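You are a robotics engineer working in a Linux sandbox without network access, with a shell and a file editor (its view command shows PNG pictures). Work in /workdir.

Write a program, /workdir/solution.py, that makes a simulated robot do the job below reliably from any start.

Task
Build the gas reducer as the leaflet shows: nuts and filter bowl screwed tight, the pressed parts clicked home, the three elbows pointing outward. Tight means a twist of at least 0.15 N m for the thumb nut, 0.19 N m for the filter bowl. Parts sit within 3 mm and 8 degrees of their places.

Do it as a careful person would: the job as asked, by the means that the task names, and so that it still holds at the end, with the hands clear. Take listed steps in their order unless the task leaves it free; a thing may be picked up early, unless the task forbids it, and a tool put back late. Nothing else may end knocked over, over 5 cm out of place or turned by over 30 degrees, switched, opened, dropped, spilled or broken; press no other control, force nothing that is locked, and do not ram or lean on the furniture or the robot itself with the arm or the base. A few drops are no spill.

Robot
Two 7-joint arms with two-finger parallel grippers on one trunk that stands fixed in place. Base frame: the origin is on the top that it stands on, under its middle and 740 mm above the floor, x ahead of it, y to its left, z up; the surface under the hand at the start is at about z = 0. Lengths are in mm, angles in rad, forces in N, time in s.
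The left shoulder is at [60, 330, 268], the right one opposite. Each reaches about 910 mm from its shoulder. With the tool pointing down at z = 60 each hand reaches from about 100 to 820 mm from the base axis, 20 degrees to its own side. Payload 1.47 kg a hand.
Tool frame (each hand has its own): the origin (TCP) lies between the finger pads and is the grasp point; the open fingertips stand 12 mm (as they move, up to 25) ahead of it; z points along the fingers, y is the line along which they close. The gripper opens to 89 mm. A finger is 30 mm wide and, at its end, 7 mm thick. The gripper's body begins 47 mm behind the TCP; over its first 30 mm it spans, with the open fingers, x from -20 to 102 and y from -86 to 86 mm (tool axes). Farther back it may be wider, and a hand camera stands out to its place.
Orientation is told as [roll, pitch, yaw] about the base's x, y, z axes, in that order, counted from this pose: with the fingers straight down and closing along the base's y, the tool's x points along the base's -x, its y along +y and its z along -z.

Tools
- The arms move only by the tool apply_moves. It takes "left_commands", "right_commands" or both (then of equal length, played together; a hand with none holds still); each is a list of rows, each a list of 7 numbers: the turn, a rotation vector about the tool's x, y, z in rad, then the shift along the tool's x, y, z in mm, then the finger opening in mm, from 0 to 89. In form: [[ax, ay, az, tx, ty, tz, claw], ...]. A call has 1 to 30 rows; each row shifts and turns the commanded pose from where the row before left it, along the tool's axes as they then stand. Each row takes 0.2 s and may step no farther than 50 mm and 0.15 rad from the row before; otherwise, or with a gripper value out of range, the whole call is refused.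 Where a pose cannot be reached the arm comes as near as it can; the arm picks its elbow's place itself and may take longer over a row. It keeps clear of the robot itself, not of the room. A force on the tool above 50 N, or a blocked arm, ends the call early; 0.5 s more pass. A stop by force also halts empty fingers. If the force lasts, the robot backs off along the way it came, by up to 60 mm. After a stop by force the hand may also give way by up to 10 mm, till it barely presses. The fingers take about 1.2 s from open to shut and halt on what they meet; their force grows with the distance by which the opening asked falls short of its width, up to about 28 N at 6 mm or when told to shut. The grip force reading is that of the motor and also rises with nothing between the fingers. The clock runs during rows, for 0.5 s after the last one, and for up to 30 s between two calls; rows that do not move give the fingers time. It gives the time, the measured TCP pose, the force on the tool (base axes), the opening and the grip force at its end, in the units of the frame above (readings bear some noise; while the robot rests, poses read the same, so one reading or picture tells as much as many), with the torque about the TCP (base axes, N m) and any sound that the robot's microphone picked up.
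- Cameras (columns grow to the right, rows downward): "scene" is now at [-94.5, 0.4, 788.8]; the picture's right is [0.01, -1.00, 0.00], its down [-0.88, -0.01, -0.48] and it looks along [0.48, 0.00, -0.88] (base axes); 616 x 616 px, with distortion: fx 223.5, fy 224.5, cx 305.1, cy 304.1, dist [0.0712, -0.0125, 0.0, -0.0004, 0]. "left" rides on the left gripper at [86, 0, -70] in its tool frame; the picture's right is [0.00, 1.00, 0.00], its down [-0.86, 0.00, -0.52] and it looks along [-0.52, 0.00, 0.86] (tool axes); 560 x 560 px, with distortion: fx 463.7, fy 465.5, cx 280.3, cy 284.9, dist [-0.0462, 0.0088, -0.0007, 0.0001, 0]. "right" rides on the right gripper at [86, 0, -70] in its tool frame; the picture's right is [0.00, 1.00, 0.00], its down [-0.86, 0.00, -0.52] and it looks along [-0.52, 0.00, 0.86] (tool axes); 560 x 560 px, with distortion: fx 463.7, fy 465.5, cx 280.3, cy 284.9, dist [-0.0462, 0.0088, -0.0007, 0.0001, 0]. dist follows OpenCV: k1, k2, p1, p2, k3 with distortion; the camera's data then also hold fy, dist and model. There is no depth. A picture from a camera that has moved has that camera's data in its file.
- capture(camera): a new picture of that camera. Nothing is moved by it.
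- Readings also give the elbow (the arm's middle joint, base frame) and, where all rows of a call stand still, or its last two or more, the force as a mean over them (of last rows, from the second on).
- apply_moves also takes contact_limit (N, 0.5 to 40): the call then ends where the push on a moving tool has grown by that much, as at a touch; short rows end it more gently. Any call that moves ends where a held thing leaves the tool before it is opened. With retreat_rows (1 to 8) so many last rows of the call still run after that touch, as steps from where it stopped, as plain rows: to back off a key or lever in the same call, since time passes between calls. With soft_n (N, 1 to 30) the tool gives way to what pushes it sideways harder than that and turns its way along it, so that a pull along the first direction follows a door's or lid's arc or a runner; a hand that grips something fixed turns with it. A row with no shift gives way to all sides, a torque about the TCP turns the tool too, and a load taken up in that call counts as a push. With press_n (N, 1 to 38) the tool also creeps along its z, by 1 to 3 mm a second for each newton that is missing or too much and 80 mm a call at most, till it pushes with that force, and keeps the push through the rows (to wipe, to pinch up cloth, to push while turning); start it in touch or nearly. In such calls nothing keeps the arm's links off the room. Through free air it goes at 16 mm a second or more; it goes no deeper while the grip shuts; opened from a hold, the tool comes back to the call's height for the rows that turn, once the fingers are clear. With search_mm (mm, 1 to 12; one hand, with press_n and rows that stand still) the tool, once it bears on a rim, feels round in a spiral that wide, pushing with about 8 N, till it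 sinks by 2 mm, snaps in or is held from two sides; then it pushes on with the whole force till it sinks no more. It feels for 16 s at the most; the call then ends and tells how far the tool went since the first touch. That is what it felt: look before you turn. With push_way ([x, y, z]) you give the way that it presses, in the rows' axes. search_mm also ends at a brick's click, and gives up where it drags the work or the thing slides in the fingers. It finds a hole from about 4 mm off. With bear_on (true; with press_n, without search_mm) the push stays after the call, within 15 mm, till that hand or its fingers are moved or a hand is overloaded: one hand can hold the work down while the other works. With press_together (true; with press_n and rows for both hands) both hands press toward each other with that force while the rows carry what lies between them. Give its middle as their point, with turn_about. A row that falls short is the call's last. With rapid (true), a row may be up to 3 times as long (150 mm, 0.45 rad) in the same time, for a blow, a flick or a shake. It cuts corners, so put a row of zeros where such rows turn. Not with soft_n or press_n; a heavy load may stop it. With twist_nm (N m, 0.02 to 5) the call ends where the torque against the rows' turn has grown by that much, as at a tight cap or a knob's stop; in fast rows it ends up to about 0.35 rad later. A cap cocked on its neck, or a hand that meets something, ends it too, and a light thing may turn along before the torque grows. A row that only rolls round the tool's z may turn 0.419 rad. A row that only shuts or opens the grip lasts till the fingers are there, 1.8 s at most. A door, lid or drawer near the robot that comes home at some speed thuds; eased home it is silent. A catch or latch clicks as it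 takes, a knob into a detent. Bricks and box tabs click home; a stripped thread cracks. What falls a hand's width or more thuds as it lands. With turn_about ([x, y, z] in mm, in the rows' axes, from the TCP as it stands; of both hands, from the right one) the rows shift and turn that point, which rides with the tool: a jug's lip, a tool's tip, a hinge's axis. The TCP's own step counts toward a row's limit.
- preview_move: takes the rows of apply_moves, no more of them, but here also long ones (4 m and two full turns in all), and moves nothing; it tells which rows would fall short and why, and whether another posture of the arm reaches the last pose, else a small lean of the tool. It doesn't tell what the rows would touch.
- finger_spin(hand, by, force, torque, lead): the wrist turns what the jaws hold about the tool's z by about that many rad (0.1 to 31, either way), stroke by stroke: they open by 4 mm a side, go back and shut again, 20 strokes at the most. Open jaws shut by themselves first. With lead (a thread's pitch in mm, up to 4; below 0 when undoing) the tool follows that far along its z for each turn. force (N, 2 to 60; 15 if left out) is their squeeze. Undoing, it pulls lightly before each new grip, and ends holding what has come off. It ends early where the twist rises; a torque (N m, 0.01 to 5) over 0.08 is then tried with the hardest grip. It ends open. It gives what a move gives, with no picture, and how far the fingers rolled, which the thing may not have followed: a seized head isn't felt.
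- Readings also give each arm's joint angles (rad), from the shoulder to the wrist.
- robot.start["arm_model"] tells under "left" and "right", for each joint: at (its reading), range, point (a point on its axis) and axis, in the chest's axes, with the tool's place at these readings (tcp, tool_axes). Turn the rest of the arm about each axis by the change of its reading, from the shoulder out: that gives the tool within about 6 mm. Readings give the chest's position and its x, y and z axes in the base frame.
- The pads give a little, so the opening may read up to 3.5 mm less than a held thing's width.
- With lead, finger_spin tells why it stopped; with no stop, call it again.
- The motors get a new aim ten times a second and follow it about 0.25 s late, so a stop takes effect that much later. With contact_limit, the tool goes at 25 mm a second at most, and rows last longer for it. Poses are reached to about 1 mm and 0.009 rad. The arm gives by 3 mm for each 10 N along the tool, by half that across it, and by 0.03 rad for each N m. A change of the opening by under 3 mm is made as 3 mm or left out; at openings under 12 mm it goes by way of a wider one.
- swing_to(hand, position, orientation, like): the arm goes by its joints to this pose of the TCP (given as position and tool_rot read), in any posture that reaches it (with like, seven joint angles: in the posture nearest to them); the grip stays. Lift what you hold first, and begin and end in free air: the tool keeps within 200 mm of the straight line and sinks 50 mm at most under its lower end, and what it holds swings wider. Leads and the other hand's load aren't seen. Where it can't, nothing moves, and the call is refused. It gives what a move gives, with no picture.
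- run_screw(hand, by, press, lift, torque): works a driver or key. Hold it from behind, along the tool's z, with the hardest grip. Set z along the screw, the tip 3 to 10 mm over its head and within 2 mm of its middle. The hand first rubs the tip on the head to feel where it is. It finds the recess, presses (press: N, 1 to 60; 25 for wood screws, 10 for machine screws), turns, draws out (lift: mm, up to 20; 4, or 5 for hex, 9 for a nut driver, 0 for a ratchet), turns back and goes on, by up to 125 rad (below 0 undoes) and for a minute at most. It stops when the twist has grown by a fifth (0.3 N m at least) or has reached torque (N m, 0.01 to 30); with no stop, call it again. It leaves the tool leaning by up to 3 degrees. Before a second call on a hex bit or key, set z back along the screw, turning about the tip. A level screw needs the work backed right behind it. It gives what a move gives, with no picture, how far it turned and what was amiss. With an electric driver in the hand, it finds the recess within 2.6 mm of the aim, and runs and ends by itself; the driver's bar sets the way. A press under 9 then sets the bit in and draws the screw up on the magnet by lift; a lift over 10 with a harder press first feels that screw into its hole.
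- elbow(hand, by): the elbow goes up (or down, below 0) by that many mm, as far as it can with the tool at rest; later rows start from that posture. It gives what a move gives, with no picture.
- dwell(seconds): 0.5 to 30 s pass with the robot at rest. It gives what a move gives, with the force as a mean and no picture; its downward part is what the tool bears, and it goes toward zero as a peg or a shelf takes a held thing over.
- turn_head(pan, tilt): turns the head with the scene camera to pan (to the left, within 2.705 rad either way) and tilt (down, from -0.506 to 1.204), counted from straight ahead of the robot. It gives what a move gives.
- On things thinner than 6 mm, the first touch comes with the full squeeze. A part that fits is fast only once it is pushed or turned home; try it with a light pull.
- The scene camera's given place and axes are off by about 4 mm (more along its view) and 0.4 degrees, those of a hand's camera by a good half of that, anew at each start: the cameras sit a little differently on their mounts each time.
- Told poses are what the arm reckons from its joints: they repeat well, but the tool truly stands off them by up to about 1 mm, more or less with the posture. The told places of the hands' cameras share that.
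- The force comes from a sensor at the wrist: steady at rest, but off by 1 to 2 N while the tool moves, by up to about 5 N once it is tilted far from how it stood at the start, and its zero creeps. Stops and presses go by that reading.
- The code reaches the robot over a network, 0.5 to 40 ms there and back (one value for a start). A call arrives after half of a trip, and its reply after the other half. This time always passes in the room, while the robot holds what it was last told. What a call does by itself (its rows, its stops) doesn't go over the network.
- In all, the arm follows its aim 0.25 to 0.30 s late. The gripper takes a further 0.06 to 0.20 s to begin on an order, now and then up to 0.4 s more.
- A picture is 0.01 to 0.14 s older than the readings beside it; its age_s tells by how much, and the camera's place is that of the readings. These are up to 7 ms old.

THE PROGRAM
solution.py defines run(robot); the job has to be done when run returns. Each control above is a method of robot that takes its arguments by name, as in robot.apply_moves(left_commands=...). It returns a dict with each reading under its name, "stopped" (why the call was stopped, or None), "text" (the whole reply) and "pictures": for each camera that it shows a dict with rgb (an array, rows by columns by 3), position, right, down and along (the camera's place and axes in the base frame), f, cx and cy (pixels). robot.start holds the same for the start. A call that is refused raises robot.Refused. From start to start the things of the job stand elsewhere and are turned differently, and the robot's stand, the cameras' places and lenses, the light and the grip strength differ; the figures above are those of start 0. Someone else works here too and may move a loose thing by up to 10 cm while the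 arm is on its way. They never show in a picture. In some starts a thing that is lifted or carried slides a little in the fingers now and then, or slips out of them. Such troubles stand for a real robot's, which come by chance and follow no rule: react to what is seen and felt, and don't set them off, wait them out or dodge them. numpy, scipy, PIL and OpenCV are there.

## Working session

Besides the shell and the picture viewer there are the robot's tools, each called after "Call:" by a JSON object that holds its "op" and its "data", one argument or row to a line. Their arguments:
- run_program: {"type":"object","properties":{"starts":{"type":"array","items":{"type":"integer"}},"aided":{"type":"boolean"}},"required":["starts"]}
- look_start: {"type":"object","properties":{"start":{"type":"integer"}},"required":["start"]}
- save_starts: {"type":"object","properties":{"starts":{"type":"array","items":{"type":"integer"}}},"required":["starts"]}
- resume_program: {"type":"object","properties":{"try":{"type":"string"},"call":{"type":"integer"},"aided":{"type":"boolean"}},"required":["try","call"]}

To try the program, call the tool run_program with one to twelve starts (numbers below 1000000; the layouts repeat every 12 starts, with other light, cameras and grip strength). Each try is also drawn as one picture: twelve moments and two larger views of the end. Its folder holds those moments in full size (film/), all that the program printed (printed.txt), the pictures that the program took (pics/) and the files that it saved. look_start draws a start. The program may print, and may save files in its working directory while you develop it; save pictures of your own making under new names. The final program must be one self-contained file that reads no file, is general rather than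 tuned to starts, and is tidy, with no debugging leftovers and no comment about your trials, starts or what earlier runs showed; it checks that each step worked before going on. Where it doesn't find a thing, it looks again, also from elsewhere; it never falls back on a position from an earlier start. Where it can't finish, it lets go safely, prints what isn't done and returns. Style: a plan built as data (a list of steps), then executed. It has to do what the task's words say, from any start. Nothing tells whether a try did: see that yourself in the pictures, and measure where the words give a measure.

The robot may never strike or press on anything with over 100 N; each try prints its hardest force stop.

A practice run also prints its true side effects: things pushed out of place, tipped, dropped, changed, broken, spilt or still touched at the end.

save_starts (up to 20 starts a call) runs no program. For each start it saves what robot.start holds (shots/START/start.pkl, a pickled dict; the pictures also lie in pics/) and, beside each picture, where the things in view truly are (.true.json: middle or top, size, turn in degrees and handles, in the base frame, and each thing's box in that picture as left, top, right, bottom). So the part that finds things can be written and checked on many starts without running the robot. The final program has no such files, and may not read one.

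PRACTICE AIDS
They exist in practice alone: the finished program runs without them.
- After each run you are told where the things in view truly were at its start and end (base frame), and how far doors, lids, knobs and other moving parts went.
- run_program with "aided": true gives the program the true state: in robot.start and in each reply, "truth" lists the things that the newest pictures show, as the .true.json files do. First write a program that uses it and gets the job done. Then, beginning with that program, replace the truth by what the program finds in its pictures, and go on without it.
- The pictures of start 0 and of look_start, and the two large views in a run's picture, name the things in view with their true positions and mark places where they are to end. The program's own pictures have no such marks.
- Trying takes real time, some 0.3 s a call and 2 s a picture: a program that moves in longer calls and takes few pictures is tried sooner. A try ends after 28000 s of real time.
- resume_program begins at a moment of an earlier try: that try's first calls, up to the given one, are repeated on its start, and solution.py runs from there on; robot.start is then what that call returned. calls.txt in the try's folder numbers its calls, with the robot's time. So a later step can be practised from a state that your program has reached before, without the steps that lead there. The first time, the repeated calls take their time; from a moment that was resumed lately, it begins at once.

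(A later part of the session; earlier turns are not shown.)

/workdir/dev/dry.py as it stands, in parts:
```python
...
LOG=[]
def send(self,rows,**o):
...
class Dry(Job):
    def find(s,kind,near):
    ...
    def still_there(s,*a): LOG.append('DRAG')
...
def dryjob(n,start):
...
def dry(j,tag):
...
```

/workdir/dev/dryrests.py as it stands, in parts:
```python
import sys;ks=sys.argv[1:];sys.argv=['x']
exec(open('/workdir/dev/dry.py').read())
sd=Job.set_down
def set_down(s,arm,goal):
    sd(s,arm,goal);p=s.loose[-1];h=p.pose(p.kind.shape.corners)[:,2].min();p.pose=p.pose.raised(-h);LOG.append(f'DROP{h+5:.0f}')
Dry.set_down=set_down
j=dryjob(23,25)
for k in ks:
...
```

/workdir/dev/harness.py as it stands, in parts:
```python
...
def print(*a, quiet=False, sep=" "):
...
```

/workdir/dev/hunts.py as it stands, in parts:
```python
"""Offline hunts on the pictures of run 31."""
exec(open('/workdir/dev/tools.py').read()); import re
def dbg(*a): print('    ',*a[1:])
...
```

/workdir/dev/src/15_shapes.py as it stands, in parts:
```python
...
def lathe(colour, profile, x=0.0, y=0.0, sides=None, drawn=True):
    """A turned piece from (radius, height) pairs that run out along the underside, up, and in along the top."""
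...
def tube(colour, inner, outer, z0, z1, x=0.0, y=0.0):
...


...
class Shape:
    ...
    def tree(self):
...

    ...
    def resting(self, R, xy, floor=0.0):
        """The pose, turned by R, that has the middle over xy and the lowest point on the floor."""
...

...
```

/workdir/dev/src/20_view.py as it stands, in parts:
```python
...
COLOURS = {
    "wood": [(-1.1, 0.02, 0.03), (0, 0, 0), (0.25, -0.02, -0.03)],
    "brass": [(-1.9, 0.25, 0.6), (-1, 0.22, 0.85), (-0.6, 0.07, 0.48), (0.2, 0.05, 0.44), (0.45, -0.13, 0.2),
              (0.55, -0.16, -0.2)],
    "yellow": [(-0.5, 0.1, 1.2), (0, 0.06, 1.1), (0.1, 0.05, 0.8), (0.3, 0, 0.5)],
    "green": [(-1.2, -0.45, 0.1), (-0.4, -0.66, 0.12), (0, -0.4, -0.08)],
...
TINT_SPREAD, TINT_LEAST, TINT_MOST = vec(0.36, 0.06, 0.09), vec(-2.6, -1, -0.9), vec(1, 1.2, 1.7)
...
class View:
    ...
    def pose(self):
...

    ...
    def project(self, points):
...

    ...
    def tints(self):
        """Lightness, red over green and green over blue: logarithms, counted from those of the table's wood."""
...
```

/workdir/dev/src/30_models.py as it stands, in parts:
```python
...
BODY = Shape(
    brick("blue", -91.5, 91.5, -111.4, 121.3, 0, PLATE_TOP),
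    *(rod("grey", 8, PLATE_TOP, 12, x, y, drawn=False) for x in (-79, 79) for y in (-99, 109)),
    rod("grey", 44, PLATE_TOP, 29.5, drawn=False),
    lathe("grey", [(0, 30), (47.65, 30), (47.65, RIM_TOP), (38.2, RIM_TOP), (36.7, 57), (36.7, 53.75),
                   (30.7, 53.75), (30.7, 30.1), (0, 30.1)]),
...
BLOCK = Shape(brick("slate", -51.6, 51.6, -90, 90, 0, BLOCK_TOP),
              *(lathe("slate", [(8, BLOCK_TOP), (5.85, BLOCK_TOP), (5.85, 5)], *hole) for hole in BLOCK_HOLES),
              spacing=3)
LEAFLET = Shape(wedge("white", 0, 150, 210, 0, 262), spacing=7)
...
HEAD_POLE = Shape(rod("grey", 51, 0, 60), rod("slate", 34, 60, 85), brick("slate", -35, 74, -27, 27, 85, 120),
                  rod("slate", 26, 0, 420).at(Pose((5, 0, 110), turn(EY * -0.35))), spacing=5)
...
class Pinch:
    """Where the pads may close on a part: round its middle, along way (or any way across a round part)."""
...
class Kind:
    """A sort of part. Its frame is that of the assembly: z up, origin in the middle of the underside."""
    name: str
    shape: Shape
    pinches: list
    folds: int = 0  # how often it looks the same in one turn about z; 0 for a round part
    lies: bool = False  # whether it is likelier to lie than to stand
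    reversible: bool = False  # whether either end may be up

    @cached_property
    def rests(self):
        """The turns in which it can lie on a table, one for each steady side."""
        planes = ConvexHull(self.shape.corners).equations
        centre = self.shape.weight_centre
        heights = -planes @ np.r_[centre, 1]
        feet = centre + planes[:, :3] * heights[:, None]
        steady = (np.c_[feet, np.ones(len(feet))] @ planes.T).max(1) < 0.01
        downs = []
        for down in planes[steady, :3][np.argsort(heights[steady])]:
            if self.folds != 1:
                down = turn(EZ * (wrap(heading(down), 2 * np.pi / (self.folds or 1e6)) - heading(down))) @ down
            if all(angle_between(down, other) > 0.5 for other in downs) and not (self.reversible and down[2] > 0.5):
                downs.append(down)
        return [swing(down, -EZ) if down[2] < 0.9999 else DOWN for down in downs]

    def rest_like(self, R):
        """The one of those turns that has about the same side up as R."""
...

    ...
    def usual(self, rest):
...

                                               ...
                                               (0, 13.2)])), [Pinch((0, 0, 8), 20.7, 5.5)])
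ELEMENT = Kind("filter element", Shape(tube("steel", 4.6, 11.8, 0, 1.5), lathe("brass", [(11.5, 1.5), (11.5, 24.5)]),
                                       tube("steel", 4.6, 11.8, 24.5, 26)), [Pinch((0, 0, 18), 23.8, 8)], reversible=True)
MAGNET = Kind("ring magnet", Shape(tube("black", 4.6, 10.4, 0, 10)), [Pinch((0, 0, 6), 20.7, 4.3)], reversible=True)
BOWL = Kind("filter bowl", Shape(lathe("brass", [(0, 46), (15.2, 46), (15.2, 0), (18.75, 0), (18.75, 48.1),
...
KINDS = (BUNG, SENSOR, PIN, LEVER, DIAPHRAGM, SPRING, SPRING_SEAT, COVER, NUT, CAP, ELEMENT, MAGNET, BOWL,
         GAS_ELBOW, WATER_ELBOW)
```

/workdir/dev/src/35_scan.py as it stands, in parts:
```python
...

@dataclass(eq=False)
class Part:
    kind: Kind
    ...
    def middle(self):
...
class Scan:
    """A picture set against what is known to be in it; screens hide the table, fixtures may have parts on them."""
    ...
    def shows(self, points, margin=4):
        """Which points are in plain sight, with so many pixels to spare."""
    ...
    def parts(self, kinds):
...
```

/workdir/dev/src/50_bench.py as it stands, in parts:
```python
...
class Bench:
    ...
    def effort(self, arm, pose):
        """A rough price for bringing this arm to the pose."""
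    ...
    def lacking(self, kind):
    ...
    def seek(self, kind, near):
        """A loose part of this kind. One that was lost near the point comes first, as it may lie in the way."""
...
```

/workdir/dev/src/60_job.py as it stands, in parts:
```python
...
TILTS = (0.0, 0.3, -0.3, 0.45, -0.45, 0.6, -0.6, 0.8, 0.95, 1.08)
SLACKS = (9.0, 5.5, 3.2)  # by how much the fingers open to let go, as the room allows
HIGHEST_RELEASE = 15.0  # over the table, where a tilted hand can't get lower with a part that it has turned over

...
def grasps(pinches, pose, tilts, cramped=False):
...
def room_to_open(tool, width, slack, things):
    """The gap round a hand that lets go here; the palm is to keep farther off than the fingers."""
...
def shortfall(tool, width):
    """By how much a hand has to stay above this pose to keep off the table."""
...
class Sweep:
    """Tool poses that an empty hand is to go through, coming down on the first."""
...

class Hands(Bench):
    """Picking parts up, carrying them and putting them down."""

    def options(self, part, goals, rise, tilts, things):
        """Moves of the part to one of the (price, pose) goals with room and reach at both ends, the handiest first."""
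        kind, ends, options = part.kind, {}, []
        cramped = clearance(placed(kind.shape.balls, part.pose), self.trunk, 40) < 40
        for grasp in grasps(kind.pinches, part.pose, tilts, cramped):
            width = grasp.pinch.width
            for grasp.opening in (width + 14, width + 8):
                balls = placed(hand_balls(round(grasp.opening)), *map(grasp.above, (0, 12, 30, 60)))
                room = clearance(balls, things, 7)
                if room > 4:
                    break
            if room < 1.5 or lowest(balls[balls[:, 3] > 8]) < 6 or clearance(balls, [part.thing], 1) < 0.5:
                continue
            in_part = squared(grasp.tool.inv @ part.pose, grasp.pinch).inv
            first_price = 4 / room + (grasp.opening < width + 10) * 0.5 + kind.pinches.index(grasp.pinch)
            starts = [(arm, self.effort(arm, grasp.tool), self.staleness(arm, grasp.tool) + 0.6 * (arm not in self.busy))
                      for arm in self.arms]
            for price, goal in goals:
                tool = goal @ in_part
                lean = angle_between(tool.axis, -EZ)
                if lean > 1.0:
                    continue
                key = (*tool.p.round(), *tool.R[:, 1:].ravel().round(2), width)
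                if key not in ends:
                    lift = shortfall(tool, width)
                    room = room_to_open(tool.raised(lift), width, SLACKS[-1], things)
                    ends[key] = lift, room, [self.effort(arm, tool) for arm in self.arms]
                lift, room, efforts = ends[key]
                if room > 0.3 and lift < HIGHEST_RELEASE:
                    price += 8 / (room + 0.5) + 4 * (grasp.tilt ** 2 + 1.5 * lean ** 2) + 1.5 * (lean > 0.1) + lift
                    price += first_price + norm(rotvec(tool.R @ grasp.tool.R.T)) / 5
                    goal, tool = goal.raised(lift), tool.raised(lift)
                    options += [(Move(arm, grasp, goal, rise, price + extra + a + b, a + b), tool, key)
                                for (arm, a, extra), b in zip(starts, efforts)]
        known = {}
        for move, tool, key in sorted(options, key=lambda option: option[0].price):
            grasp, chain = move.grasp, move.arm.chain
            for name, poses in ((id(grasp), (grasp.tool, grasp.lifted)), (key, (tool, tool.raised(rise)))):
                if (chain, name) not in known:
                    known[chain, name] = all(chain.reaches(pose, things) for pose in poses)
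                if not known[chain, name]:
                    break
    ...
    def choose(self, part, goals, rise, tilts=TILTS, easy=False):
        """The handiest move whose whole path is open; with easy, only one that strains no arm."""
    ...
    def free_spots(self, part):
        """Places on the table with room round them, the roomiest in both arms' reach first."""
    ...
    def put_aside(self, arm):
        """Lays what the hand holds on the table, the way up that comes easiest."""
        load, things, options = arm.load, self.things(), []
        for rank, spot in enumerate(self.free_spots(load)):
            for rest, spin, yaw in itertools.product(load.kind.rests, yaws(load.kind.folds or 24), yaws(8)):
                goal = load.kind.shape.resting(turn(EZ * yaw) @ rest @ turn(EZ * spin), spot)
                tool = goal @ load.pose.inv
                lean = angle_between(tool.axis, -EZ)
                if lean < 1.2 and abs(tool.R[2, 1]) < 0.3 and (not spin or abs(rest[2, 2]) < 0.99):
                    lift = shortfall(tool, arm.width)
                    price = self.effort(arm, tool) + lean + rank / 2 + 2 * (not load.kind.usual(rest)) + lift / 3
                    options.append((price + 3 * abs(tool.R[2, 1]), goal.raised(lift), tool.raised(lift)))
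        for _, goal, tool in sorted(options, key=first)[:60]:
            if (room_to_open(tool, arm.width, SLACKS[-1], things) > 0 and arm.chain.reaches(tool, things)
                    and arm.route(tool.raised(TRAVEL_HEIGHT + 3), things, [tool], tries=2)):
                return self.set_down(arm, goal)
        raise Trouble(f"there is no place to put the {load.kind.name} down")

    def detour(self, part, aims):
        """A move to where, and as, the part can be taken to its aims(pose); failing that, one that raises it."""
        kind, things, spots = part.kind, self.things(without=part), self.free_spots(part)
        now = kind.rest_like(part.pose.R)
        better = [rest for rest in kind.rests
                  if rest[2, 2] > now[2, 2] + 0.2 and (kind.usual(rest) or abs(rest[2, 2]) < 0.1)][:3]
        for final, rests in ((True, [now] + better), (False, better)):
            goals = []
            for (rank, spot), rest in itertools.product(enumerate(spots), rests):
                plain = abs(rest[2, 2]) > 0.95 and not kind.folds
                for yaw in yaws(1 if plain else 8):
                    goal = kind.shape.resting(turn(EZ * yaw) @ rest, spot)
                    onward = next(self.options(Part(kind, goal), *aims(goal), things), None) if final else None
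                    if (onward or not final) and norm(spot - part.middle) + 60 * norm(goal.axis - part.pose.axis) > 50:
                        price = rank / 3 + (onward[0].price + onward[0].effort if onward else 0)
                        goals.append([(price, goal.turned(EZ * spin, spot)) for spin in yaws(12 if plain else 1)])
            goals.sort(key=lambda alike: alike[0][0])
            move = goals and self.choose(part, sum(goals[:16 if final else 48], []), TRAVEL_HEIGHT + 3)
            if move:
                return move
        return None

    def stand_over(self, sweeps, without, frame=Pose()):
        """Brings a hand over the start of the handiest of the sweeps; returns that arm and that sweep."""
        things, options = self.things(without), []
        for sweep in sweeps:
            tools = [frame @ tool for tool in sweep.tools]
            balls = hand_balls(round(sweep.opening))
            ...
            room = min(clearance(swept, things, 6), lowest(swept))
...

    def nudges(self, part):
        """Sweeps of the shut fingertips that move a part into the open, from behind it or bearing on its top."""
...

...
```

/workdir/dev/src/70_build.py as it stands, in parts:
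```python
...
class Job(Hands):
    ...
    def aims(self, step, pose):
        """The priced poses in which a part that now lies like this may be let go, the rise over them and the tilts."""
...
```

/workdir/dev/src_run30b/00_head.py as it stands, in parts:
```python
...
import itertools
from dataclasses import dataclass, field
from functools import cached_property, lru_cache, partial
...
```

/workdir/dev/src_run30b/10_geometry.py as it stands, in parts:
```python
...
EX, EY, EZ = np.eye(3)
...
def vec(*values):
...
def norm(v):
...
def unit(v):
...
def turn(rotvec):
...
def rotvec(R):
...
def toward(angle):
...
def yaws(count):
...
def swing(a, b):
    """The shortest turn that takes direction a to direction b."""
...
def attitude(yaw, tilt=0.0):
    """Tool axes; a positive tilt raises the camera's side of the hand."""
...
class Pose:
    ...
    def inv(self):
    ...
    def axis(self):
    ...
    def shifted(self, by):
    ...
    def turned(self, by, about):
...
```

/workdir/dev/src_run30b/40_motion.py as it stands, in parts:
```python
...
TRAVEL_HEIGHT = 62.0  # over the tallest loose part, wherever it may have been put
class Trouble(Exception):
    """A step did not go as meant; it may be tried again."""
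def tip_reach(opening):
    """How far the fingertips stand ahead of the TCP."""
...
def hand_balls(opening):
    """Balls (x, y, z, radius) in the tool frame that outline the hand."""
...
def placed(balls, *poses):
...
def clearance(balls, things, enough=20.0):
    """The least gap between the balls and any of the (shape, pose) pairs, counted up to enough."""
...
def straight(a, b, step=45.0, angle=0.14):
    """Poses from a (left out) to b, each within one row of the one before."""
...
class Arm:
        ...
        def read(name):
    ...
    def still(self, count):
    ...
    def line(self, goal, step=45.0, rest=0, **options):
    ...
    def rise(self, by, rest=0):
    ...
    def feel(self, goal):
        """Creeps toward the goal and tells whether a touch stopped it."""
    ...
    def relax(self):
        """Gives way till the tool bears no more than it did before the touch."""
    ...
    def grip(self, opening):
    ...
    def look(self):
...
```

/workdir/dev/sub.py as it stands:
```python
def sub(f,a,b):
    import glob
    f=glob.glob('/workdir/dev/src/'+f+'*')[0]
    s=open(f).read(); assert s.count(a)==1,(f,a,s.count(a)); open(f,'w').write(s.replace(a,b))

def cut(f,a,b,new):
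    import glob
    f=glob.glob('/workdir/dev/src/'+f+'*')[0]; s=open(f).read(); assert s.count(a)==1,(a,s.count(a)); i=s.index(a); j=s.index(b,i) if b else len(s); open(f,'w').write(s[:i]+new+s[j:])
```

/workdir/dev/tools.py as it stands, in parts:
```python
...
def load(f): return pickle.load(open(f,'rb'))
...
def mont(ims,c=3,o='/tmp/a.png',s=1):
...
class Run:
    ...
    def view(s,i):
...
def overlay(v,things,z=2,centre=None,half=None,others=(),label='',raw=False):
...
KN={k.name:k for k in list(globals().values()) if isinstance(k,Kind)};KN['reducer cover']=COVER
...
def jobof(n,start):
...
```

View /tmp/b.png

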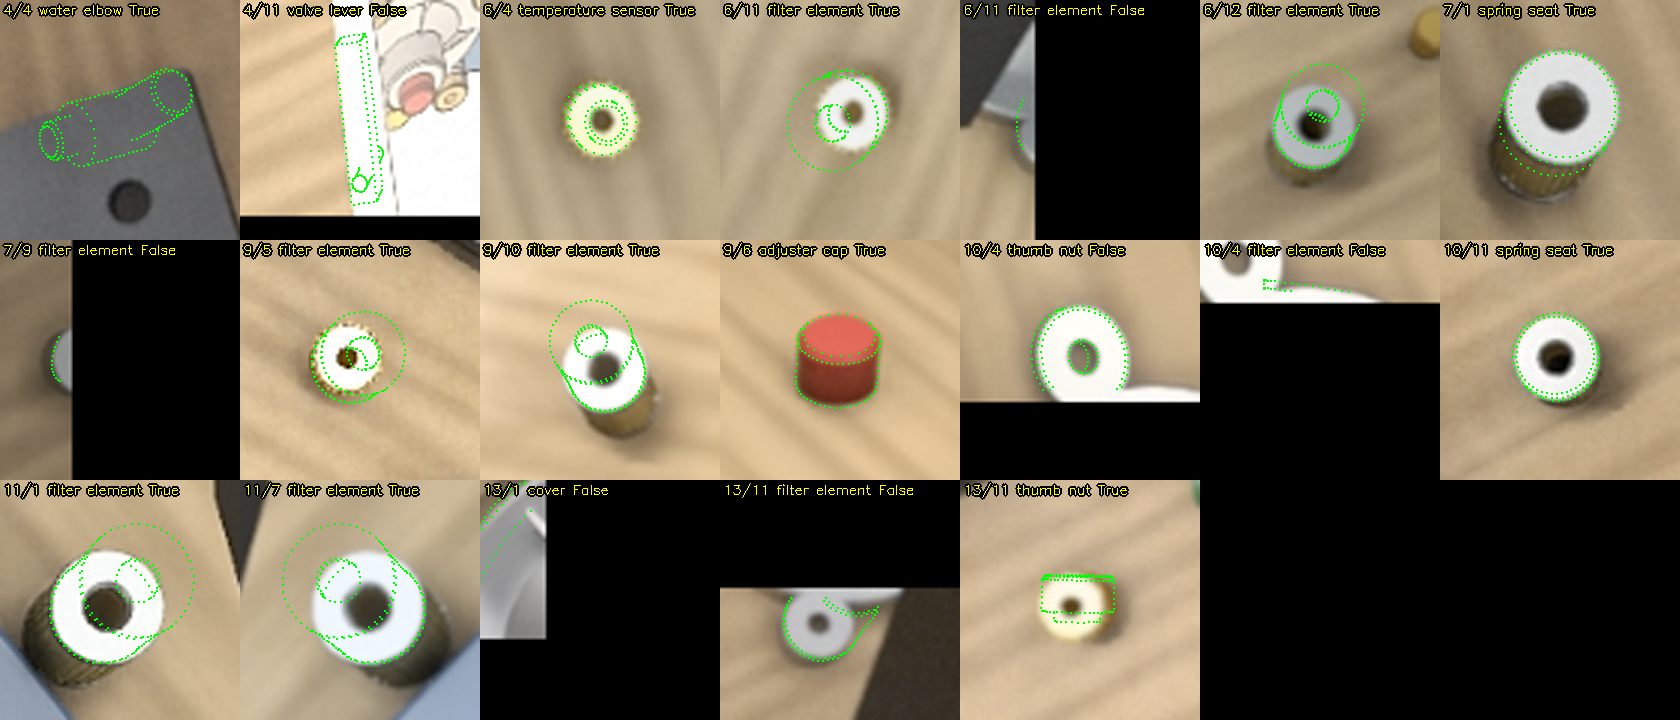

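```bash
cd /workdir && cat > dev/idset.py <<'E'
"""idset.py KIND VARIANT: single-view identification of one kind in the survey pictures of runs 30/31."""
exec(open('/workdir/dev/tools.py').read())
def dbg(*a): pass
name,var=sys.argv[1:3]; kind=KN[name]
def el(end,side): return Shape(tube(end, 4.6, 11.8, 0, 1.5), lathe(side, [(11.5, 1.5), (11.5, 24.5)]), tube(end, 4.6, 11.8, 24.5, 26))
COLOURS['bronze']=[(-1.7,.05,.15),(-1.0,.06,.3),(-.3,.04,.25),(0,.04,.3)]
if var!='-': kind.shape=el(*var.split(','))
res={};ims=[];T=[]
for n,s in [(31,k) for k in range(10)]+[(30,k) for k in (48,50,51,52,54,55,56,57,58,69)]:
    r=Run(n,s); j=jobof(n,s); cnt={}
    for i in (3,6,8): r.view(i).tints
    for i,sh in enumerate(r.shots):
        if sh.get('by')!='watch': continue
        for t in sh['truth'] or []:
            if t['name']!=name or t['centre'][2]>16: continue
            c=vec(*t['centre']); key=abs(t['tilt']-90)<40
            if cnt.get(key,0)>=(8 if key else 4): continue
            v=r.view(i); sc=Scan(v,j.outline,[(LEAFLET,j.fixtures[LEAFLET]),(HEAD_POLE,Pose())],[(BODY,j.body),(BLOCK,j.fixtures[BLOCK])])
            if not sc.shows(c+np.r_[np.eye(3),-np.eye(3)]*(16,16,11)).all(): continue
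            cnt[key]=cnt.get(key,0)+1
            m=np.zeros(sc.open.shape,np.uint8); cv2.circle(m,tuple(map(int,v.project(c))),int(35*v.focal[0]/norm(v.pose.p-c)),1,-1); sc.open&=m>0
            ps=sc.parts(KINDS[KINDS.index(kind):] if key else KINDS); p=min(ps,key=lambda p:norm(p.middle-c),default=None)
            out='none' if not p else 'other' if p.kind is not kind else 'ok' if norm(p.middle-c)<4 and (abs(p.pose.axis[2])<.6)==key else 'pose'
            if out=='other' and p.odds.get(kind,0)<.6: out='other!'
            res[key,out]=res.get((key,out),0)+1
            if out!='ok': ims.append(overlay(v,[p.thing] if p else [],2,c,40,label=f'{s}/{i} {p and p.kind.name}'))
            elif not key:
                P,N,C,_=kind.shape.patches; f=((unit(p.pose.inv(v.pose.p)-P)*N).sum(1)>.3)&(np.abs(P[:,2]-13)<8)
                if f.sum()>10: u=v.project(p.pose(P[f])).round().astype(int); T.append([np.median(TINT_LEAST[k]+v.tints[k][u[:,1],u[:,0]]*TINT_SPREAD[k]/3) for k in range(3)])
print(var,sorted(res.items()))
if len(sys.argv)>3: print(np.array(sorted(T)).T)
if ims: mont(ims[:40],8,f'/tmp/id_{var}.png')
E
export OMP_NUM_THREADS=1 OPENBLAS_NUM_THREADS=1; python3 dev/idset.py "filter element" steel,brass & python3 dev/idset.py "filter element" grey,brass t; wait;  python3 dev/idset.py "filter element" steel,bronze & python3 dev/idset.py "filter element" grey,bronze; wait
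```

```text
steel,brass [((False, 'ok'), 66), ((False, 'other'), 5), ((False, 'other!'), 1), ((False, 'pose'), 5), ((True, 'ok'), 31), ((True, 'pose'), 1)]
grey,brass [((False, 'ok'), 75), ((False, 'other!'), 1), ((False, 'pose'), 1), ((True, 'none'), 5), ((True, 'ok'), 20), ((True, 'other'), 3), ((True, 'pose'), 4)]
[[-1.28 -1.16 -1.04 -0.92 -0.92 -0.8  -0.8  -0.8  -0.8  -0.8  -0.8  -0.8  -0.8  -0.8  -0.8  -0.68 -0.68 -0.68 -0.68 -0.68 -0.68 -0.68 -0.68 -0.68 -0.68 -0.68 -0.68
  -0.68 -0.68 -0.68 -0.68 -0.68 -0.68 -0.68 -0.62 -0.56 -0.56 -0.56 -0.56 -0.56 -0.5  -0.44 -0.44 -0.44 -0.44 -0.44 -0.44 -0.44 -0.44 -0.44 -0.44 -0.44 -0.44 -0.44
  -0.44 -0.44 -0.44 -0.44 -0.44 -0.44 -0.32 -0.32 -0.2 ]
 [ 0.    0.06  0.06  0.04  0.04  0.    0.02  0.04  0.06  0.06  0.06  0.06  0.06  0.06  0.07  0.    0.    0.    0.    0.    0.02  0.02  0.02  0.04  0.04  0.04  0.04
   0.04  0.06  0.06  0.06  0.06  0.1   0.1   0.    0.02  0.04  0.04  0.06  0.06  0.    0.    0.02  0.02  0.02  0.02  0.02  0.04  0.04  0.04  0.04  0.04  0.04  0.04
   0.04  0.04  0.04  0.04  0.06  0.06  0.02  0.02  0.02]
 [ 0.27  0.36  0.36  0.3   0.3   0.24  0.27  0.3   0.33  0.33  0.33  0.33  0.33  0.34  0.33  0.21  0.22  0.24  0.27  0.27  0.24  0.27  0.27  0.27  0.27  0.33  0.33
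   0.33  0.3   0.33  0.33  0.34  0.42  0.42  0.24  0.27  0.27  0.3   0.27  0.33  0.24  0.24  0.24  0.24  0.25  0.27  0.3   0.24  0.24  0.27  0.27  0.27  0.3   0.3
   0.3   0.3   0.3   0.3   0.33  0.33  0.24  0.27  0.27]]
steel,bronze [((False, 'ok'), 76), ((False, 'pose'), 1), ((True, 'ok'), 31), ((True, 'pose'), 1)]
grey,bronze [((False, 'ok'), 77), ((True, 'ok'), 22), ((True, 'other!'), 6), ((True, 'pose'), 4)]
```

```bash
cd /workdir && cat > /tmp/ed.py <<'E'
exec(open('/workdir/dev/sub.py').read())
sub('20','''    "yellow":''','''    "bronze": [(-1.6, 0.04, 0.25), (-0.8, 0.04, 0.31), (-0.2, 0.03, 0.27)],
    "yellow":''')
cut('30','ELEMENT = Kind(','MAGNET = Kind(','''ELEMENT = Kind("filter element", Shape(tube("steel", 4.6, 11.8, 0, 1.5), lathe("bronze", [(11.5, 1.5), (11.5, 24.5)]),
                                       tube("steel", 4.6, 11.8, 24.5, 26)),
               [Pinch((0, 0, 18), 23.8, 8)], reversible=True)
''')
E
python3 /tmp/ed.py; sed -i "/^COLOURS\['bronze'\]/d" dev/idset.py; sed -i "s/id_{var}/id_{name[-3:]}/; s/^print(var,/print(name,var,/" dev/idset.py
export OMP_NUM_THREADS=1 OPENBLAS_NUM_THREADS=1; (python3 dev/idset.py "filter element" -; python3 dev/idset.py "valve pin" -;python3 dev/idset.py "ring magnet" -) & python3 dev/idset.py "thumb nut" -;  python3 dev/idset.py "spring seat" -; wait
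```

```text
thumb nut - [((False, 'ok'), 80), ((True, 'ok'), 18), ((True, 'pose'), 6)]
filter element - [((False, 'ok'), 76), ((False, 'pose'), 1), ((True, 'ok'), 32)]
valve pin - [((False, 'none'), 1), ((False, 'ok'), 69), ((False, 'pose'), 1), ((True, 'ok'), 9), ((True, 'pose'), 7)]
spring seat - [((False, 'none'), 1), ((False, 'ok'), 77), ((False, 'pose'), 1), ((True, 'ok'), 1)]
ring magnet - [((False, 'ok'), 78), ((False, 'other!'), 1), ((True, 'ok'), 1), ((True, 'other!'), 1)]
```

View /tmp/id_nut.png

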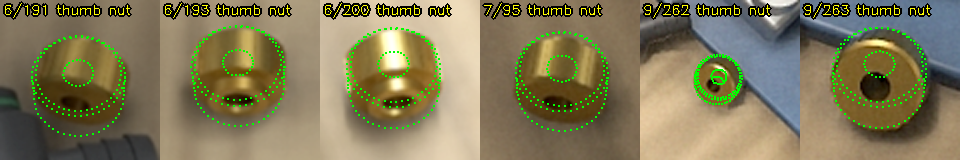

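```bash
cd /workdir && cat dev/dry.py; export OMP_NUM_THREADS=1 OPENBLAS_NUM_THREADS=1; timeout 500 python3 dev/dryrests.py 0 1 2 3 4 5 6 7 > /tmp/d1 2>&1 & timeout 500 python3 dev/dryrests.py 8 12 13 14 15 16 17 > /tmp/d2 2>&1; wait; cat /tmp/d1 /tmp/d2
```

```text
"""Dry run of the planner: no pictures, no physics."""
exec(open('/workdir/dev/tools.py').read())
VERB='-v' in sys.argv
def dbg(*a):
    if VERB or a[0] in('move','no move'): LOG.append(' '.join(map(str,a)))
LOG=[]
def send(self,rows,**o):
    poses=[];aim=self.aim
    for r in rows: aim=aim@Pose(r[3:6],turn(r[:3]));poses.append(aim)
    for p in poses:
        q=self.chain.solve(self.q,p)
        if q is not None: self.q=q
    self.pose=self.aim=aim;self.width=self.claw
    return dict(stopped=None,text='')
Arm.send=send;Arm.permits=lambda s,*l:True;Arm.look=lambda s:'view'
def tidy(s):
    if s.drift>=.8: s.q=s.chain.upright(s.pose)
Arm.tidy_elbow=tidy
def seen_in_hand(k,p,v): return p
class Dry(Job):
    def find(s,kind,near):
        p=min((p for p in s.loose if p.kind is kind),key=lambda p:norm(p.middle-near),default=None)
        if not p: raise Trouble('missing')
        if not any(s.watch(p.middle,d,without=p) for d in(205,270)): raise Trouble('cannot watch')
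        return p
    def pick(s,part,move):
        a,g=move.arm,move.grasp;s.tried.append((a,g.tool));a.claw=g.opening;a.travel(move.path);a.line(g.tool);a.grip(g.pinch.width)
        a.load=Part(part.kind,squared(g.tool.inv@part.pose,g.pinch));s.loose.remove(part);a.line(g.lifted);return True
    def sight_body(s,*a): pass
    def examine(s,*a): pass
    def still_there(s,*a): LOG.append('DRAG')
    def insert(s,step,m): s.bring(m.arm,m.goal,m.rise);m.arm.line(m.goal@m.arm.load.pose.inv)
    def set_in(s,step):
        Job.set_in(s,step);s.built[step].p[2]=step.seat+step.proud
    def attend(s,step,sw):
        a,w=Job.attend(s,step,sw);LOG.append(f'attend {a.side} open {w.opening:.0f} price {w.price:.1f} room {clearance(placed(hand_balls(round(w.opening)),*[s.body@t for t in w.tools]),s.things(step)):.1f}');return a,w
    def press(s,step):
        try: Job.press(s,step)
        except Trouble as t:
            if 'click' not in str(t): raise
        s.built[step].p[2]=step.seat
    def screw(s,step):
        try: Job.screw(s,step)
        except AttributeError: s.built[step].p[2]=step.seat;s.busy[0].rise(50)
def dryjob(n,start):
    j=jobof(n,start);j.__class__=Dry
    for a in j.arms: j.park(a)
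    return j
def dry(j,tag):
    for step in PLAN:
        LOG.clear();t=time.time();ok=j.carry_out(step)
        moves=[l for l in LOG if l.startswith('move')]
        if not ok or VERB or len(moves)>1 or 'DRAG' in LOG or time.time()-t>15 or sum('attend' in l for l in LOG)>2:
            print(tag,step.kind.name,'OK' if ok else 'FAILED',f'{time.time()-t:.0f}s',' | '.join(l.split(' tries')[0] for l in LOG),flush=True)
        if not ok: j.built[step]=step.at(step.seat)
def why(self, goal, things, then=(), start=None, outline=None):
    pose, q = start or (self.aim, self.q); out=[]
    outline = self.outline() if outline is None else outline
    ends, things = placed(outline, pose, goal), [*things, self.chain.neighbour]
    room, height = clearance(ends, things, 16) - 1.5, min(lowest(ends) - 2, TRAVEL_HEIGHT)
    onward, crowding = through([goal, *then]), self.chain.crowding([pose, goal]) + 4
    for path in self.chain.arcs(pose, goal, 0):
        swept = placed(outline, *through([pose] + path, step=14)); track = self.chain.follow(q, path + onward)
        out.append('C' if (self.chain.crowding(path) > crowding).any() else 'L' if lowest(swept) < height else 'R' if clearance(swept, things, room + 0.1) < room else ('J' if self.chain.follow(q,path) else 'j') if not track else 'K' if not self.chain.keeps_clear(track[::-2], things) else '+')
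    return ''.join(out)+f' room {room:.0f} q{q.round(1)} {self.chain.polar(pose).round(1)}->{self.chain.polar(goal).round(1)}'
def trace():
    orig=Arm.routes
    def routes(s,*a,**k):
        got=False
        for r in orig(s,*a,**k): got=True; yield r
        if not got: print('   ',s.side,why(s,*a,**k))
    Arm.routes=routes
if sys.argv[0].endswith('dry.py'):
    for a in sys.argv[1:]:
        if ':' in a: n,s=map(int,a.split(':'));dry(dryjob(n,s),a)
inlet bung [ 0.  0. -1.] OK 11s n0 t1.08/31 DROP7 t0.95/31
inlet bung [0. 0. 1.] OK 1s t0.0/31
temperature sensor [ 0.  0. -1.] OK 9s n0 t1.08/29 DROP10 t0.95/29
temperature sensor [0. 0. 1.] OK 1s t0.0/29
valve pin [-1. -0. -0.] OK 3s n0 t1.08/25 DROP6 t0.0/25
valve pin [ 0.  0. -1.] OK 7s n0 n0 t1.08/25 DROP10 n0 t1.08/25 DROP6 t0.0/25
valve lever [ 0.  0. -1.] OK 14s n0 n0 t1.08/57 DROP10 n0 t1.08/57 DROP12 t0.45/24
valve lever [-0.2 -1.  -0. ] OK 6s n0 t1.08/57 DROP12 t0.0/24
valve lever [-0.2  1.  -0. ] OK 5s n0 t1.08/57 DROP12 t0.0/24
valve lever [ 0.8 -0.6  0. ] FAILED no grip was found for the valve lever 32s n0 n0 n0 n0 DRAG n0 n0 n0 n0 DRAG n0 n0 n0 n0 DRAG n0 n0 n0 n0 DRAG n0 n0 n0 n0 DRAG n0 n0 n0 n0 DRAG n0 n0 n0 n0 DRAG
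valve lever [0.8 0.6 0. ] FAILED no grip was found for the valve lever 32s n0 n0 n0 n0 DRAG n0 n0 n0 n0 DRAG n0 n0 n0 n0 DRAG n0 n0 n0 n0 DRAG n0 n0 n0 n0 DRAG n0 n0 n0 n0 DRAG n0 n0 n0 n0 DRAG
valve lever [1. 0. 0.] OK 12s n0 n0 n0 n0 DRAG n0 t1.08/24 DROP12 t0.0/24
valve lever [-1.  0.  0.] FAILED no grip was found for the valve lever 37s n0 n0 n0 n0 DRAG n0 n0 n0 n0 DRAG n0 n0 n0 n0 DRAG n0 n0 n0 n0 DRAG n0 n0 n0 n0 DRAG n0 n0 n0 n0 DRAG n0 n0 n0 n0 DRAG
diaphragm [ 0.  0. -1.] FAILED no grip was found for the diaphragm 52s n0 n0 n0 n0 DRAG n0 n0 n0 n0 DRAG n0 n0 n0 n0 DRAG n0 n0 n0 n0 DRAG n0 n0 n0 n0 DRAG n0 n0 n0 n0 DRAG n0 n0 n0 n0 DRAG
diaphragm [-0.6 -0.  -0.8] FAILED no grip was found for the diaphragm 47s n0 n0 n0 n0 DRAG n0 n0 n0 n0 DRAG n0 n0 n0 n0 DRAG n0 n0 n0 n0 DRAG n0 n0 n0 n0 DRAG n0 n0 n0 n0 DRAG n0 n0 n0 n0 DRAG
main spring [-1.  0.  0.] OK 0s t-0.6/38
spring seat [ 0.  0. -1.] OK 16s n0 t1.08/38 DROP4 t0.95/38
spring seat [-0.7 -0.   0.7] OK 0s t-0.6/38
spring seat [-1.  0.  0.] OK 0s t0.95/38
cover [-0.8  0.  -0.6] FAILED no grip was found for the cover 12s n0 n0 n0 n0 DRAG n0 n0 n0 n0 DRAG n0 n0 n0 n0 DRAG n0 n0 n0 n0 DRAG n0 n0 n0 n0 DRAG n0 n0 n0 n0 DRAG n0 n0 n0 n0 DRAG
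cover [-0.5 -0.4 -0.8] FAILED no grip was found for the cover 14s n0 n0 n0 n0 DRAG n0 n0 n0 n0 DRAG n0 n0 n0 n0 DRAG n0 n0 n0 n0 DRAG n0 n0 n0 n0 DRAG n0 n0 n0 n0 DRAG n0 n0 n0 n0 DRAG
cover [-0.5  0.4 -0.8] FAILED no grip was found for the cover 13s n0 n0 n0 n0 DRAG n0 n0 n0 n0 DRAG n0 n0 n0 n0 DRAG n0 n0 n0 n0 DRAG n0 n0 n0 n0 DRAG n0 n0 n0 n0 DRAG n0 n0 n0 n0 DRAG
cover [ 0.  0. -1.] FAILED no grip was found for the cover 14s n0 n0 n0 n0 DRAG n0 n0 n0 n0 DRAG n0 n0 n0 n0 DRAG n0 n0 n0 n0 DRAG n0 n0 n0 n0 DRAG n0 n0 n0 n0 DRAG n0 n0 n0 n0 DRAG
thumb nut [ 0.  0. -1.] OK 5s n0 n0 t1.08/34 DROP6 n0 t1.08/34 DROP9 t0.0/34
thumb nut [-1. -0.  0.] OK 2s n0 t1.08/34 DROP9 t0.0/34
adjuster cap [ 0.  0. -1.] OK 6s n0 n0 t1.08/34 DROP7 n0 t-0.6/34 DROP14 t0.0/34
adjuster cap [-1.  0.  0.] OK 3s n0 t1.08/34 DROP10 t0.0/34
filter element [-1.  0.  0.] OK 0s t0.95/37
ring magnet [-1. -0.  0.] OK 0s t1.08/34
filter bowl [ 0.  0. -1.] OK 16s n0 t-0.6/51 DROP3 t0.95/51
filter bowl [0. 0. 1.] OK 2s t0.0/51
gas elbow [-0.2 -0.  -1. ] OK 22s n0 t1.08/53 DROP14 t0.95/53
gas elbow [1.  0.1 0. ] OK 3s t-0.6/32
gas elbow [ 0.7 -0.1 -0.7] OK 21s n0 t0.8/32 DROP0 t0.95/32
gas elbow [-1.  0.  0.] FAILED no grip was found for the gas elbow 47s n0 n0 DRAG n0 n0 DRAG n0 n0 DRAG n0 n0 DRAG n0 n0 DRAG n0 n0 DRAG n0 n0 DRAG
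water elbow [-0.2  0.  -1. ] OK 21s n0 t1.08/53 DROP12 t0.95/53
water elbow [1.  0.1 0. ] OK 0s t0.8/32
water elbow [ 0.7 -0.1 -0.7] OK 20s n0 t0.8/32 DROP0 t0.95/32
water elbow [-1.  0.  0.] FAILED no grip was found for the water elbow 49s n0 n0 DRAG n0 n0 DRAG n0 n0 DRAG n0 n0 DRAG n0 n0 DRAG n0 n0 DRAG n0 n0 DRAG
```

```bash
cd /workdir && cat > /tmp/ed.py <<'E'
exec(open('/workdir/dev/sub.py').read())
sub('00','dataclass, field','dataclass, field, replace')
sub('30','''    @cached_property
    def rests(self):''','''    @cached_property
    def makeshifts(self):
        """Further pinches for a part that has fallen into a tight place: end to end, and with the pads' edges."""
        half = self.shape.half[2]
        ends = [] if self.lies else [Pinch((self.pinches[0].middle[0], 0, half), 2 * half, 3, (0, 0, 1))]
        return ends + [replace(pinch, aside=aside) for aside in (6, 11) for pinch in self.pinches[:1] + ends]

    @cached_property
    def rests(self):''')
sub('60','HIGHEST_RELEASE = 15.0','HIGHEST_RELEASE = 8.0')
sub('60','''@dataclass
class Move:''','''def eased(shape, goal, tool, width):
    """The change to both poses that keeps the hand off the table, and its price: the part may lean a little, to
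    settle when it is let go, and stay higher by what is still lacking."""
    upward = unit(np.cross(tool.axis, -EZ))
    for lean in (0, 0.15, 0.3):
        change = shape.resting(turn(upward * lean) @ goal.R, goal(shape.middle)) @ goal.inv if lean else Pose()
        lift = shortfall(change @ tool, width)
        if lift < 1.5:
            break
    return change.raised(lift), 5 * lean + lift if lift < HIGHEST_RELEASE else np.inf


@dataclass
class Move:''')
sub('60','''        for grasp in grasps(kind.pinches, part.pose, tilts, cramped):
''','''        pinches = kind.pinches + kind.makeshifts * (kind in self.upset)
        for grasp in grasps(pinches, part.pose, tilts, cramped):
''')
sub('60','''            first_price = 4 / room + (grasp.opening < width + 10) * 0.5 + kind.pinches.index(grasp.pinch)
''','''            first_price = 4 / room + (grasp.opening < width + 10) * 0.5
            first_price += pinches.index(grasp.pinch) + 5 * (grasp.pinch not in kind.pinches)
''')
cut('60','''                if key not in ends:''','''                    options += [(Move(''','''                if key not in ends:
                    change, extra = eased(kind.shape, goal, tool, width)
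                    room = room_to_open(change @ tool, width, SLACKS[-1], things) if extra < np.inf else 0
                    ends[key] = change, extra, room, [self.effort(arm, tool) for arm in self.arms]
                change, extra, room, efforts = ends[key]
                if room > 0.3:
                    price += 8 / (room + 0.5) + 4 * (grasp.tilt ** 2 + 1.5 * lean ** 2) + 1.5 * (lean > 0.1) + extra
                    price += first_price + norm(rotvec(tool.R @ grasp.tool.R.T)) / 5
                    goal, tool = change @ goal, change @ tool
''')
sub('60','''price + extra + a + b, a + b), tool, key)
                                for (arm, a, extra), b''','''price + bother + a + b, a + b), tool, key)
                                for (arm, a, bother), b''')
cut('60','''                    lift = shortfall(tool, arm.width)
''','''        for _, goal, tool in sorted(options, key=first)[:60]:''','''                    change, extra = eased(load.kind.shape, goal, tool, arm.width)
                    price = self.effort(arm, tool) + lean + rank / 2 + 2 * (not load.kind.usual(rest))
                    options.append((price + min(extra, 20) / 3 + 3 * abs(tool.R[2, 1]), change @ goal, change @ tool))
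''')
cut('60','    def detour(self, part, aims):','    def stand_over(','''    def layings(self, part, rests, aims):
        """Priced poses on free spots with the part on one of these rests, from which it can go on to aims(pose)."""
        kind, things, goals = part.kind, self.things(without=part), []
        for (rank, spot), rest in itertools.product(enumerate(self.free_spots(part)), rests):
            plain = abs(rest[2, 2]) > 0.95 and not kind.folds
            for yaw in yaws(1 if plain else 8):
                goal = kind.shape.resting(turn(EZ * yaw) @ rest, spot)
                onward = aims and next(self.options(Part(kind, goal), *aims(goal), things), None)
                if (onward or not aims) and norm(spot - part.middle) + 60 * norm(goal.axis - part.pose.axis) > 50:
                    price = rank / 3 + (onward[0].price + onward[0].effort if onward else 0)
                    goals.append([(price, goal.turned(EZ * spin, spot)) for spin in yaws(12 if plain else 1)])
        return sum(sorted(goals, key=lambda alike: alike[0][0])[:16 if aims else 48], [])

    def detour(self, part, aims):
        """A move after which the part can go to its aims(pose); else one that raises it, or lets it be raised."""
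        kind, now = part.kind, part.kind.rest_like(part.pose.R)
        better = [rest for rest in kind.rests
                  if rest[2, 2] > now[2, 2] + 0.2 and (kind.usual(rest) or abs(rest[2, 2]) < 0.1)][:3]

        def raised(pose):
            turns = [turn(EZ * yaw) @ rest for rest in better for yaw in yaws(8)]
            return [(0, kind.shape.resting(R, pose.p)) for R in turns], TRAVEL_HEIGHT + 3, TILTS

        for rests, onward in (([now] + better, aims), (better, None), ([now], raised)):
            goals = self.layings(part, rests, onward)
            move = goals and self.choose(part, goals, TRAVEL_HEIGHT + 3)
            if move:
                return move
        return None

''')
cut('60','    def nudges(self, part):',None,'''    def ways_out(self, part):
        """The headings and lengths by which a part can slide, each with a price that falls with the room at its end."""
        shape = part.kind.shape
        centre, heights = part.pose(shape.weight_centre), part.pose(shape.corners)[:, 2]
        points = np.vstack([pose(other.tree.data) for other, pose in self.things(without=part)])
        walls = cKDTree(points[(points[:, 2] > heights.min() + 4) & (points[:, 2] < heights.max() + 50), :2])
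        for angle, length in itertools.product(yaws(24), (12, 24, 42)):
            gaps = walls.query((centre + np.outer(np.arange(0, length + 13, 2), toward(angle)))[:, :2])[0]
            if gaps[:-6].min() > min(0.7 * gaps[0] - 1, 10):
                yield angle, length, -5 * np.sqrt(min(gaps[-7:].mean(), 60))

    def nudges(self, part):
        """Sweeps that move a part into the open: from behind it with a finger's edge or pad, or bearing on its top."""
        shape = part.kind.shape
        corners, foot = part.pose(shape.corners), part.pose(shape.weight_centre) * (1, 1, 0)
        low, top = corners[:, 2].min(), corners[:, 2].max()
        for angle, length, price in self.ways_out(part):
            way = toward(angle)
            shifts = np.outer(np.arange(0, length + 7, 6), way)
            behind = foot - way * (((foot - corners) @ way).max() + 3)
            for (roll, opening, touch, extra), height in itertools.product(pushes(), np.linspace(low + 2.5, top - 3.5, 3)):
                R = attitude(angle + roll)
                start = Pose(behind - R @ vec(*touch, tip_reach(opening)), R).raised(height)
                if clearance(placed(hand_balls(opening), start), [part.thing], 2) > 1.5:
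                    yield Sweep([start.shifted(by) for by in shifts], opening, price + extra + (height - low) / 4)
            for roll, lean in itertools.product(yaws(4), (0, 0.6, -0.6)):
                R = attitude(angle + roll) @ turn(EX * lean)
                start = Pose(foot - R @ vec(0, 6.5 * np.sign(lean), tip_reach(0)), R).raised(top)
                extra = 14 + 3 * abs(np.cos(roll) if lean else np.sin(roll)) + 4 * bool(lean)
                yield Sweep([start.shifted(by) for by in shifts[:-1]], 0, price + extra, bearing=True)

    def nudge_clear(self, part):
        """Moves a part away from what it lies against."""
        arm, sweep = self.stand_over(self.nudges(part), part)
        seen = self.still_there(part, part.pose, arm.look(), (12, 8, 5, 3, 2))
        start = sweep.tools[0].shifted(seen(part.kind.shape.middle) - part.middle)
        shift = sweep.tools[-1].p - sweep.tools[0].p
        dbg('nudge', arm.side, sweep.opening, sweep.bearing, start.p, round(start.yaw, 2), shift)
        arm.grip(sweep.opening)
        stopped = arm.line(start.raised(5 * sweep.bearing), step=2.5, rest=2, contact_limit=4)["stopped"]
        if not sweep.bearing and not stopped:
            arm.line(start.shifted(shift), step=2, rest=2, contact_limit=6)
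            arm.line(arm.aim.shifted(unit(shift) * -3))
        elif sweep.bearing and arm.feel(start.raised(-4)):
            rows = arm.rows(straight(arm.aim, arm.aim.shifted(shift), 2))
            arm.send(arm.still(4) + rows + arm.still(2), press_n=4, push_way=(-arm.pose.R[2]).tolist())
            arm.relax()
        part.pose = part.pose.shifted((arm.pose.p - start.p) * (1, 1, 0))
        arm.rise(TRAVEL_HEIGHT, rest=2)


''')
sub('60','''class Hands(Bench):''','''def pushes():
    """How the fingertips can push: the hand's roll from the way, its opening, the point that touches, a price."""
    for opening, side, off in itertools.product((0, 30, 55, 85), (-1, 1), (0, -1, 1)):
        for roll in yaws(2):
            across = side * (opening / 2 + 3.3) * bool(opening) + 2.5 * off
            yield roll, opening, (-15 * np.cos(roll), across), 2 + 2 * bool(opening) + abs(off)
        if opening > 50:
            yield side * np.pi / 2, opening, (9 * off, side * opening / 2), abs(off)


class Hands(Bench):''')
E
python3 /tmp/ed.py; python3 - <<'E'
import re
s=open('/workdir/dev/dry.py').read()
s=s.replace("def find(s,kind,near):","def seek(s,kind,near):").replace("def still_there(s,*a): LOG.append('DRAG')","def still_there(s,p,pose,*a): LOG.append('DRAG');return pose")
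open('/workdir/dev/dry.py','w').write(s)
s=open('/workdir/dev/dryrests.py').read()
s=s.replace("p=s.loose[-1];h=p.pose(p.kind.shape.corners)[:,2].min();p.pose=p.pose.raised(-h);LOG.append(f'DROP{h+5:.0f}')","p=s.loose[-1];h=p.pose(p.kind.shape.corners)[:,2].min();R=p.pose.R;Q=swing(R@p.kind.rest_like(R)[2],EZ);p.pose=p.kind.shape.resting(Q@R,p.middle);LOG.append(f'DROP{h+5:.0f}/{norm(rotvec(Q)):.2f}')")
s=s.replace("j=dryjob(23,25)","j=dryjob(23,25);j.upset=set(KINDS)\ndef nudge(s,p): raise Trouble('nudge')\nDry.nudge_clear=nudge")
open('/workdir/dev/dryrests.py','w').write(s)
E
export OMP_NUM_THREADS=1 OPENBLAS_NUM_THREADS=1; timeout 570 python3 dev/dryrests.py 0 1 2 3 4 5 6 7 > /tmp/d1 2>&1 & timeout 570 python3 dev/dryrests.py 8 12 13 14 15 16 17 > /tmp/d2 2>&1; wait; cat /tmp/d1 /tmp/d2
```

```text
inlet bung [ 0.  0. -1.] OK 12s n0 t1.08/31 DROP-0/0.30 t0.95/31
inlet bung [0. 0. 1.] OK 1s t0.0/31
temperature sensor [ 0.  0. -1.] OK 10s n0 t1.08/29 DROP2/0.30 t0.95/29
temperature sensor [0. 0. 1.] OK 1s t0.0/29
valve pin [-1. -0. -0.] OK 6s n0 t1.08/25 DROP-0/0.30 t0.0/25
valve pin [ 0.  0. -1.] OK 14s n0 n0 t1.08/25 DROP2/0.30 n0 t1.08/25 DROP-0/0.30 t0.0/25
valve lever [ 0.  0. -1.] OK 20s n0 n0 t1.08/57 DROP-0/0.30 n0 t1.08/57 DROP2/0.30 t0.45/24
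valve lever [-0.2 -1.  -0. ] OK 7s n0 t1.08/57 DROP2/0.30 t0.0/24
valve lever [-0.2  1.  -0. ] OK 7s n0 t1.08/57 DROP2/0.30 t0.0/24
valve lever [ 0.8 -0.6  0. ] FAILED nudge 7s n0 n0 n0 n0
valve lever [0.8 0.6 0. ] FAILED nudge 7s n0 n0 n0 n0
valve lever [1. 0. 0.] OK 8s n0 t0.8/24 DROP1/0.30 t0.0/24
valve lever [-1.  0.  0.] FAILED nudge 9s n0 n0 n0 n0
diaphragm [ 0.  0. -1.] FAILED nudge 11s n0 n0 n0 n0
diaphragm [-0.6 -0.  -0.8] FAILED nudge 10s n0 n0 n0 n0
main spring [-1.  0.  0.] OK 0s t-0.6/38
spring seat [ 0.  0. -1.] OK 21s n0 t0.95/38 DROP-0/0.30 t0.95/38
spring seat [-0.7 -0.   0.7] OK 1s t-0.6/38
spring seat [-1.  0.  0.] OK 0s t0.95/38
cover [-0.8  0.  -0.6] FAILED nudge 3s n0 n0 n0 n0
cover [-0.5 -0.4 -0.8] FAILED nudge 4s n0 n0 n0 n0
cover [-0.5  0.4 -0.8] FAILED nudge 5s n0 n0 n0 n0
cover [ 0.  0. -1.] FAILED nudge 6s n0 n0 n0 n0
thumb nut [ 0.  0. -1.] OK 15s n0 n0 t1.08/34 DROP0/0.30 n0 t1.08/34 DROP1/0.30 t0.0/34
thumb nut [-1. -0.  0.] OK 7s n0 t1.08/34 DROP1/0.30 t0.0/34
adjuster cap [ 0.  0. -1.] OK 16s n0 n0 t1.08/34 DROP-0/0.30 n0 t1.08/34 DROP1/0.30 t0.0/34
adjuster cap [-1.  0.  0.] OK 7s n0 t1.08/34 DROP1/0.30 t0.0/34
filter element [-1.  0.  0.] OK 1s t0.95/37
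ring magnet [-1. -0.  0.] OK 1s t1.08/34
filter bowl [ 0.  0. -1.] OK 19s n0 t-0.6/51 DROP-0/0.30 t0.95/51
filter bowl [0. 0. 1.] OK 2s t0.0/51
gas elbow [-0.2 -0.  -1. ] OK 25s n0 t0.8/53 DROP8/0.30 t0.6/53
gas elbow [1.  0.1 0. ] OK 3s t-0.6/32
gas elbow [ 0.7 -0.1 -0.7] OK 23s n0 t0.6/32 DROP0/0.15 t0.95/32
gas elbow [-1.  0.  0.] FAILED nudge 10s n0 n0
water elbow [-0.2  0.  -1. ] OK 23s n0 t1.08/53 DROP2/0.30 t0.95/53
water elbow [1.  0.1 0. ] OK 0s t0.8/32
water elbow [ 0.7 -0.1 -0.7] OK 21s n0 t0.6/32 DROP0/0.15 t0.95/32
water elbow [-1.  0.  0.] FAILED nudge 11s n0 n0
```

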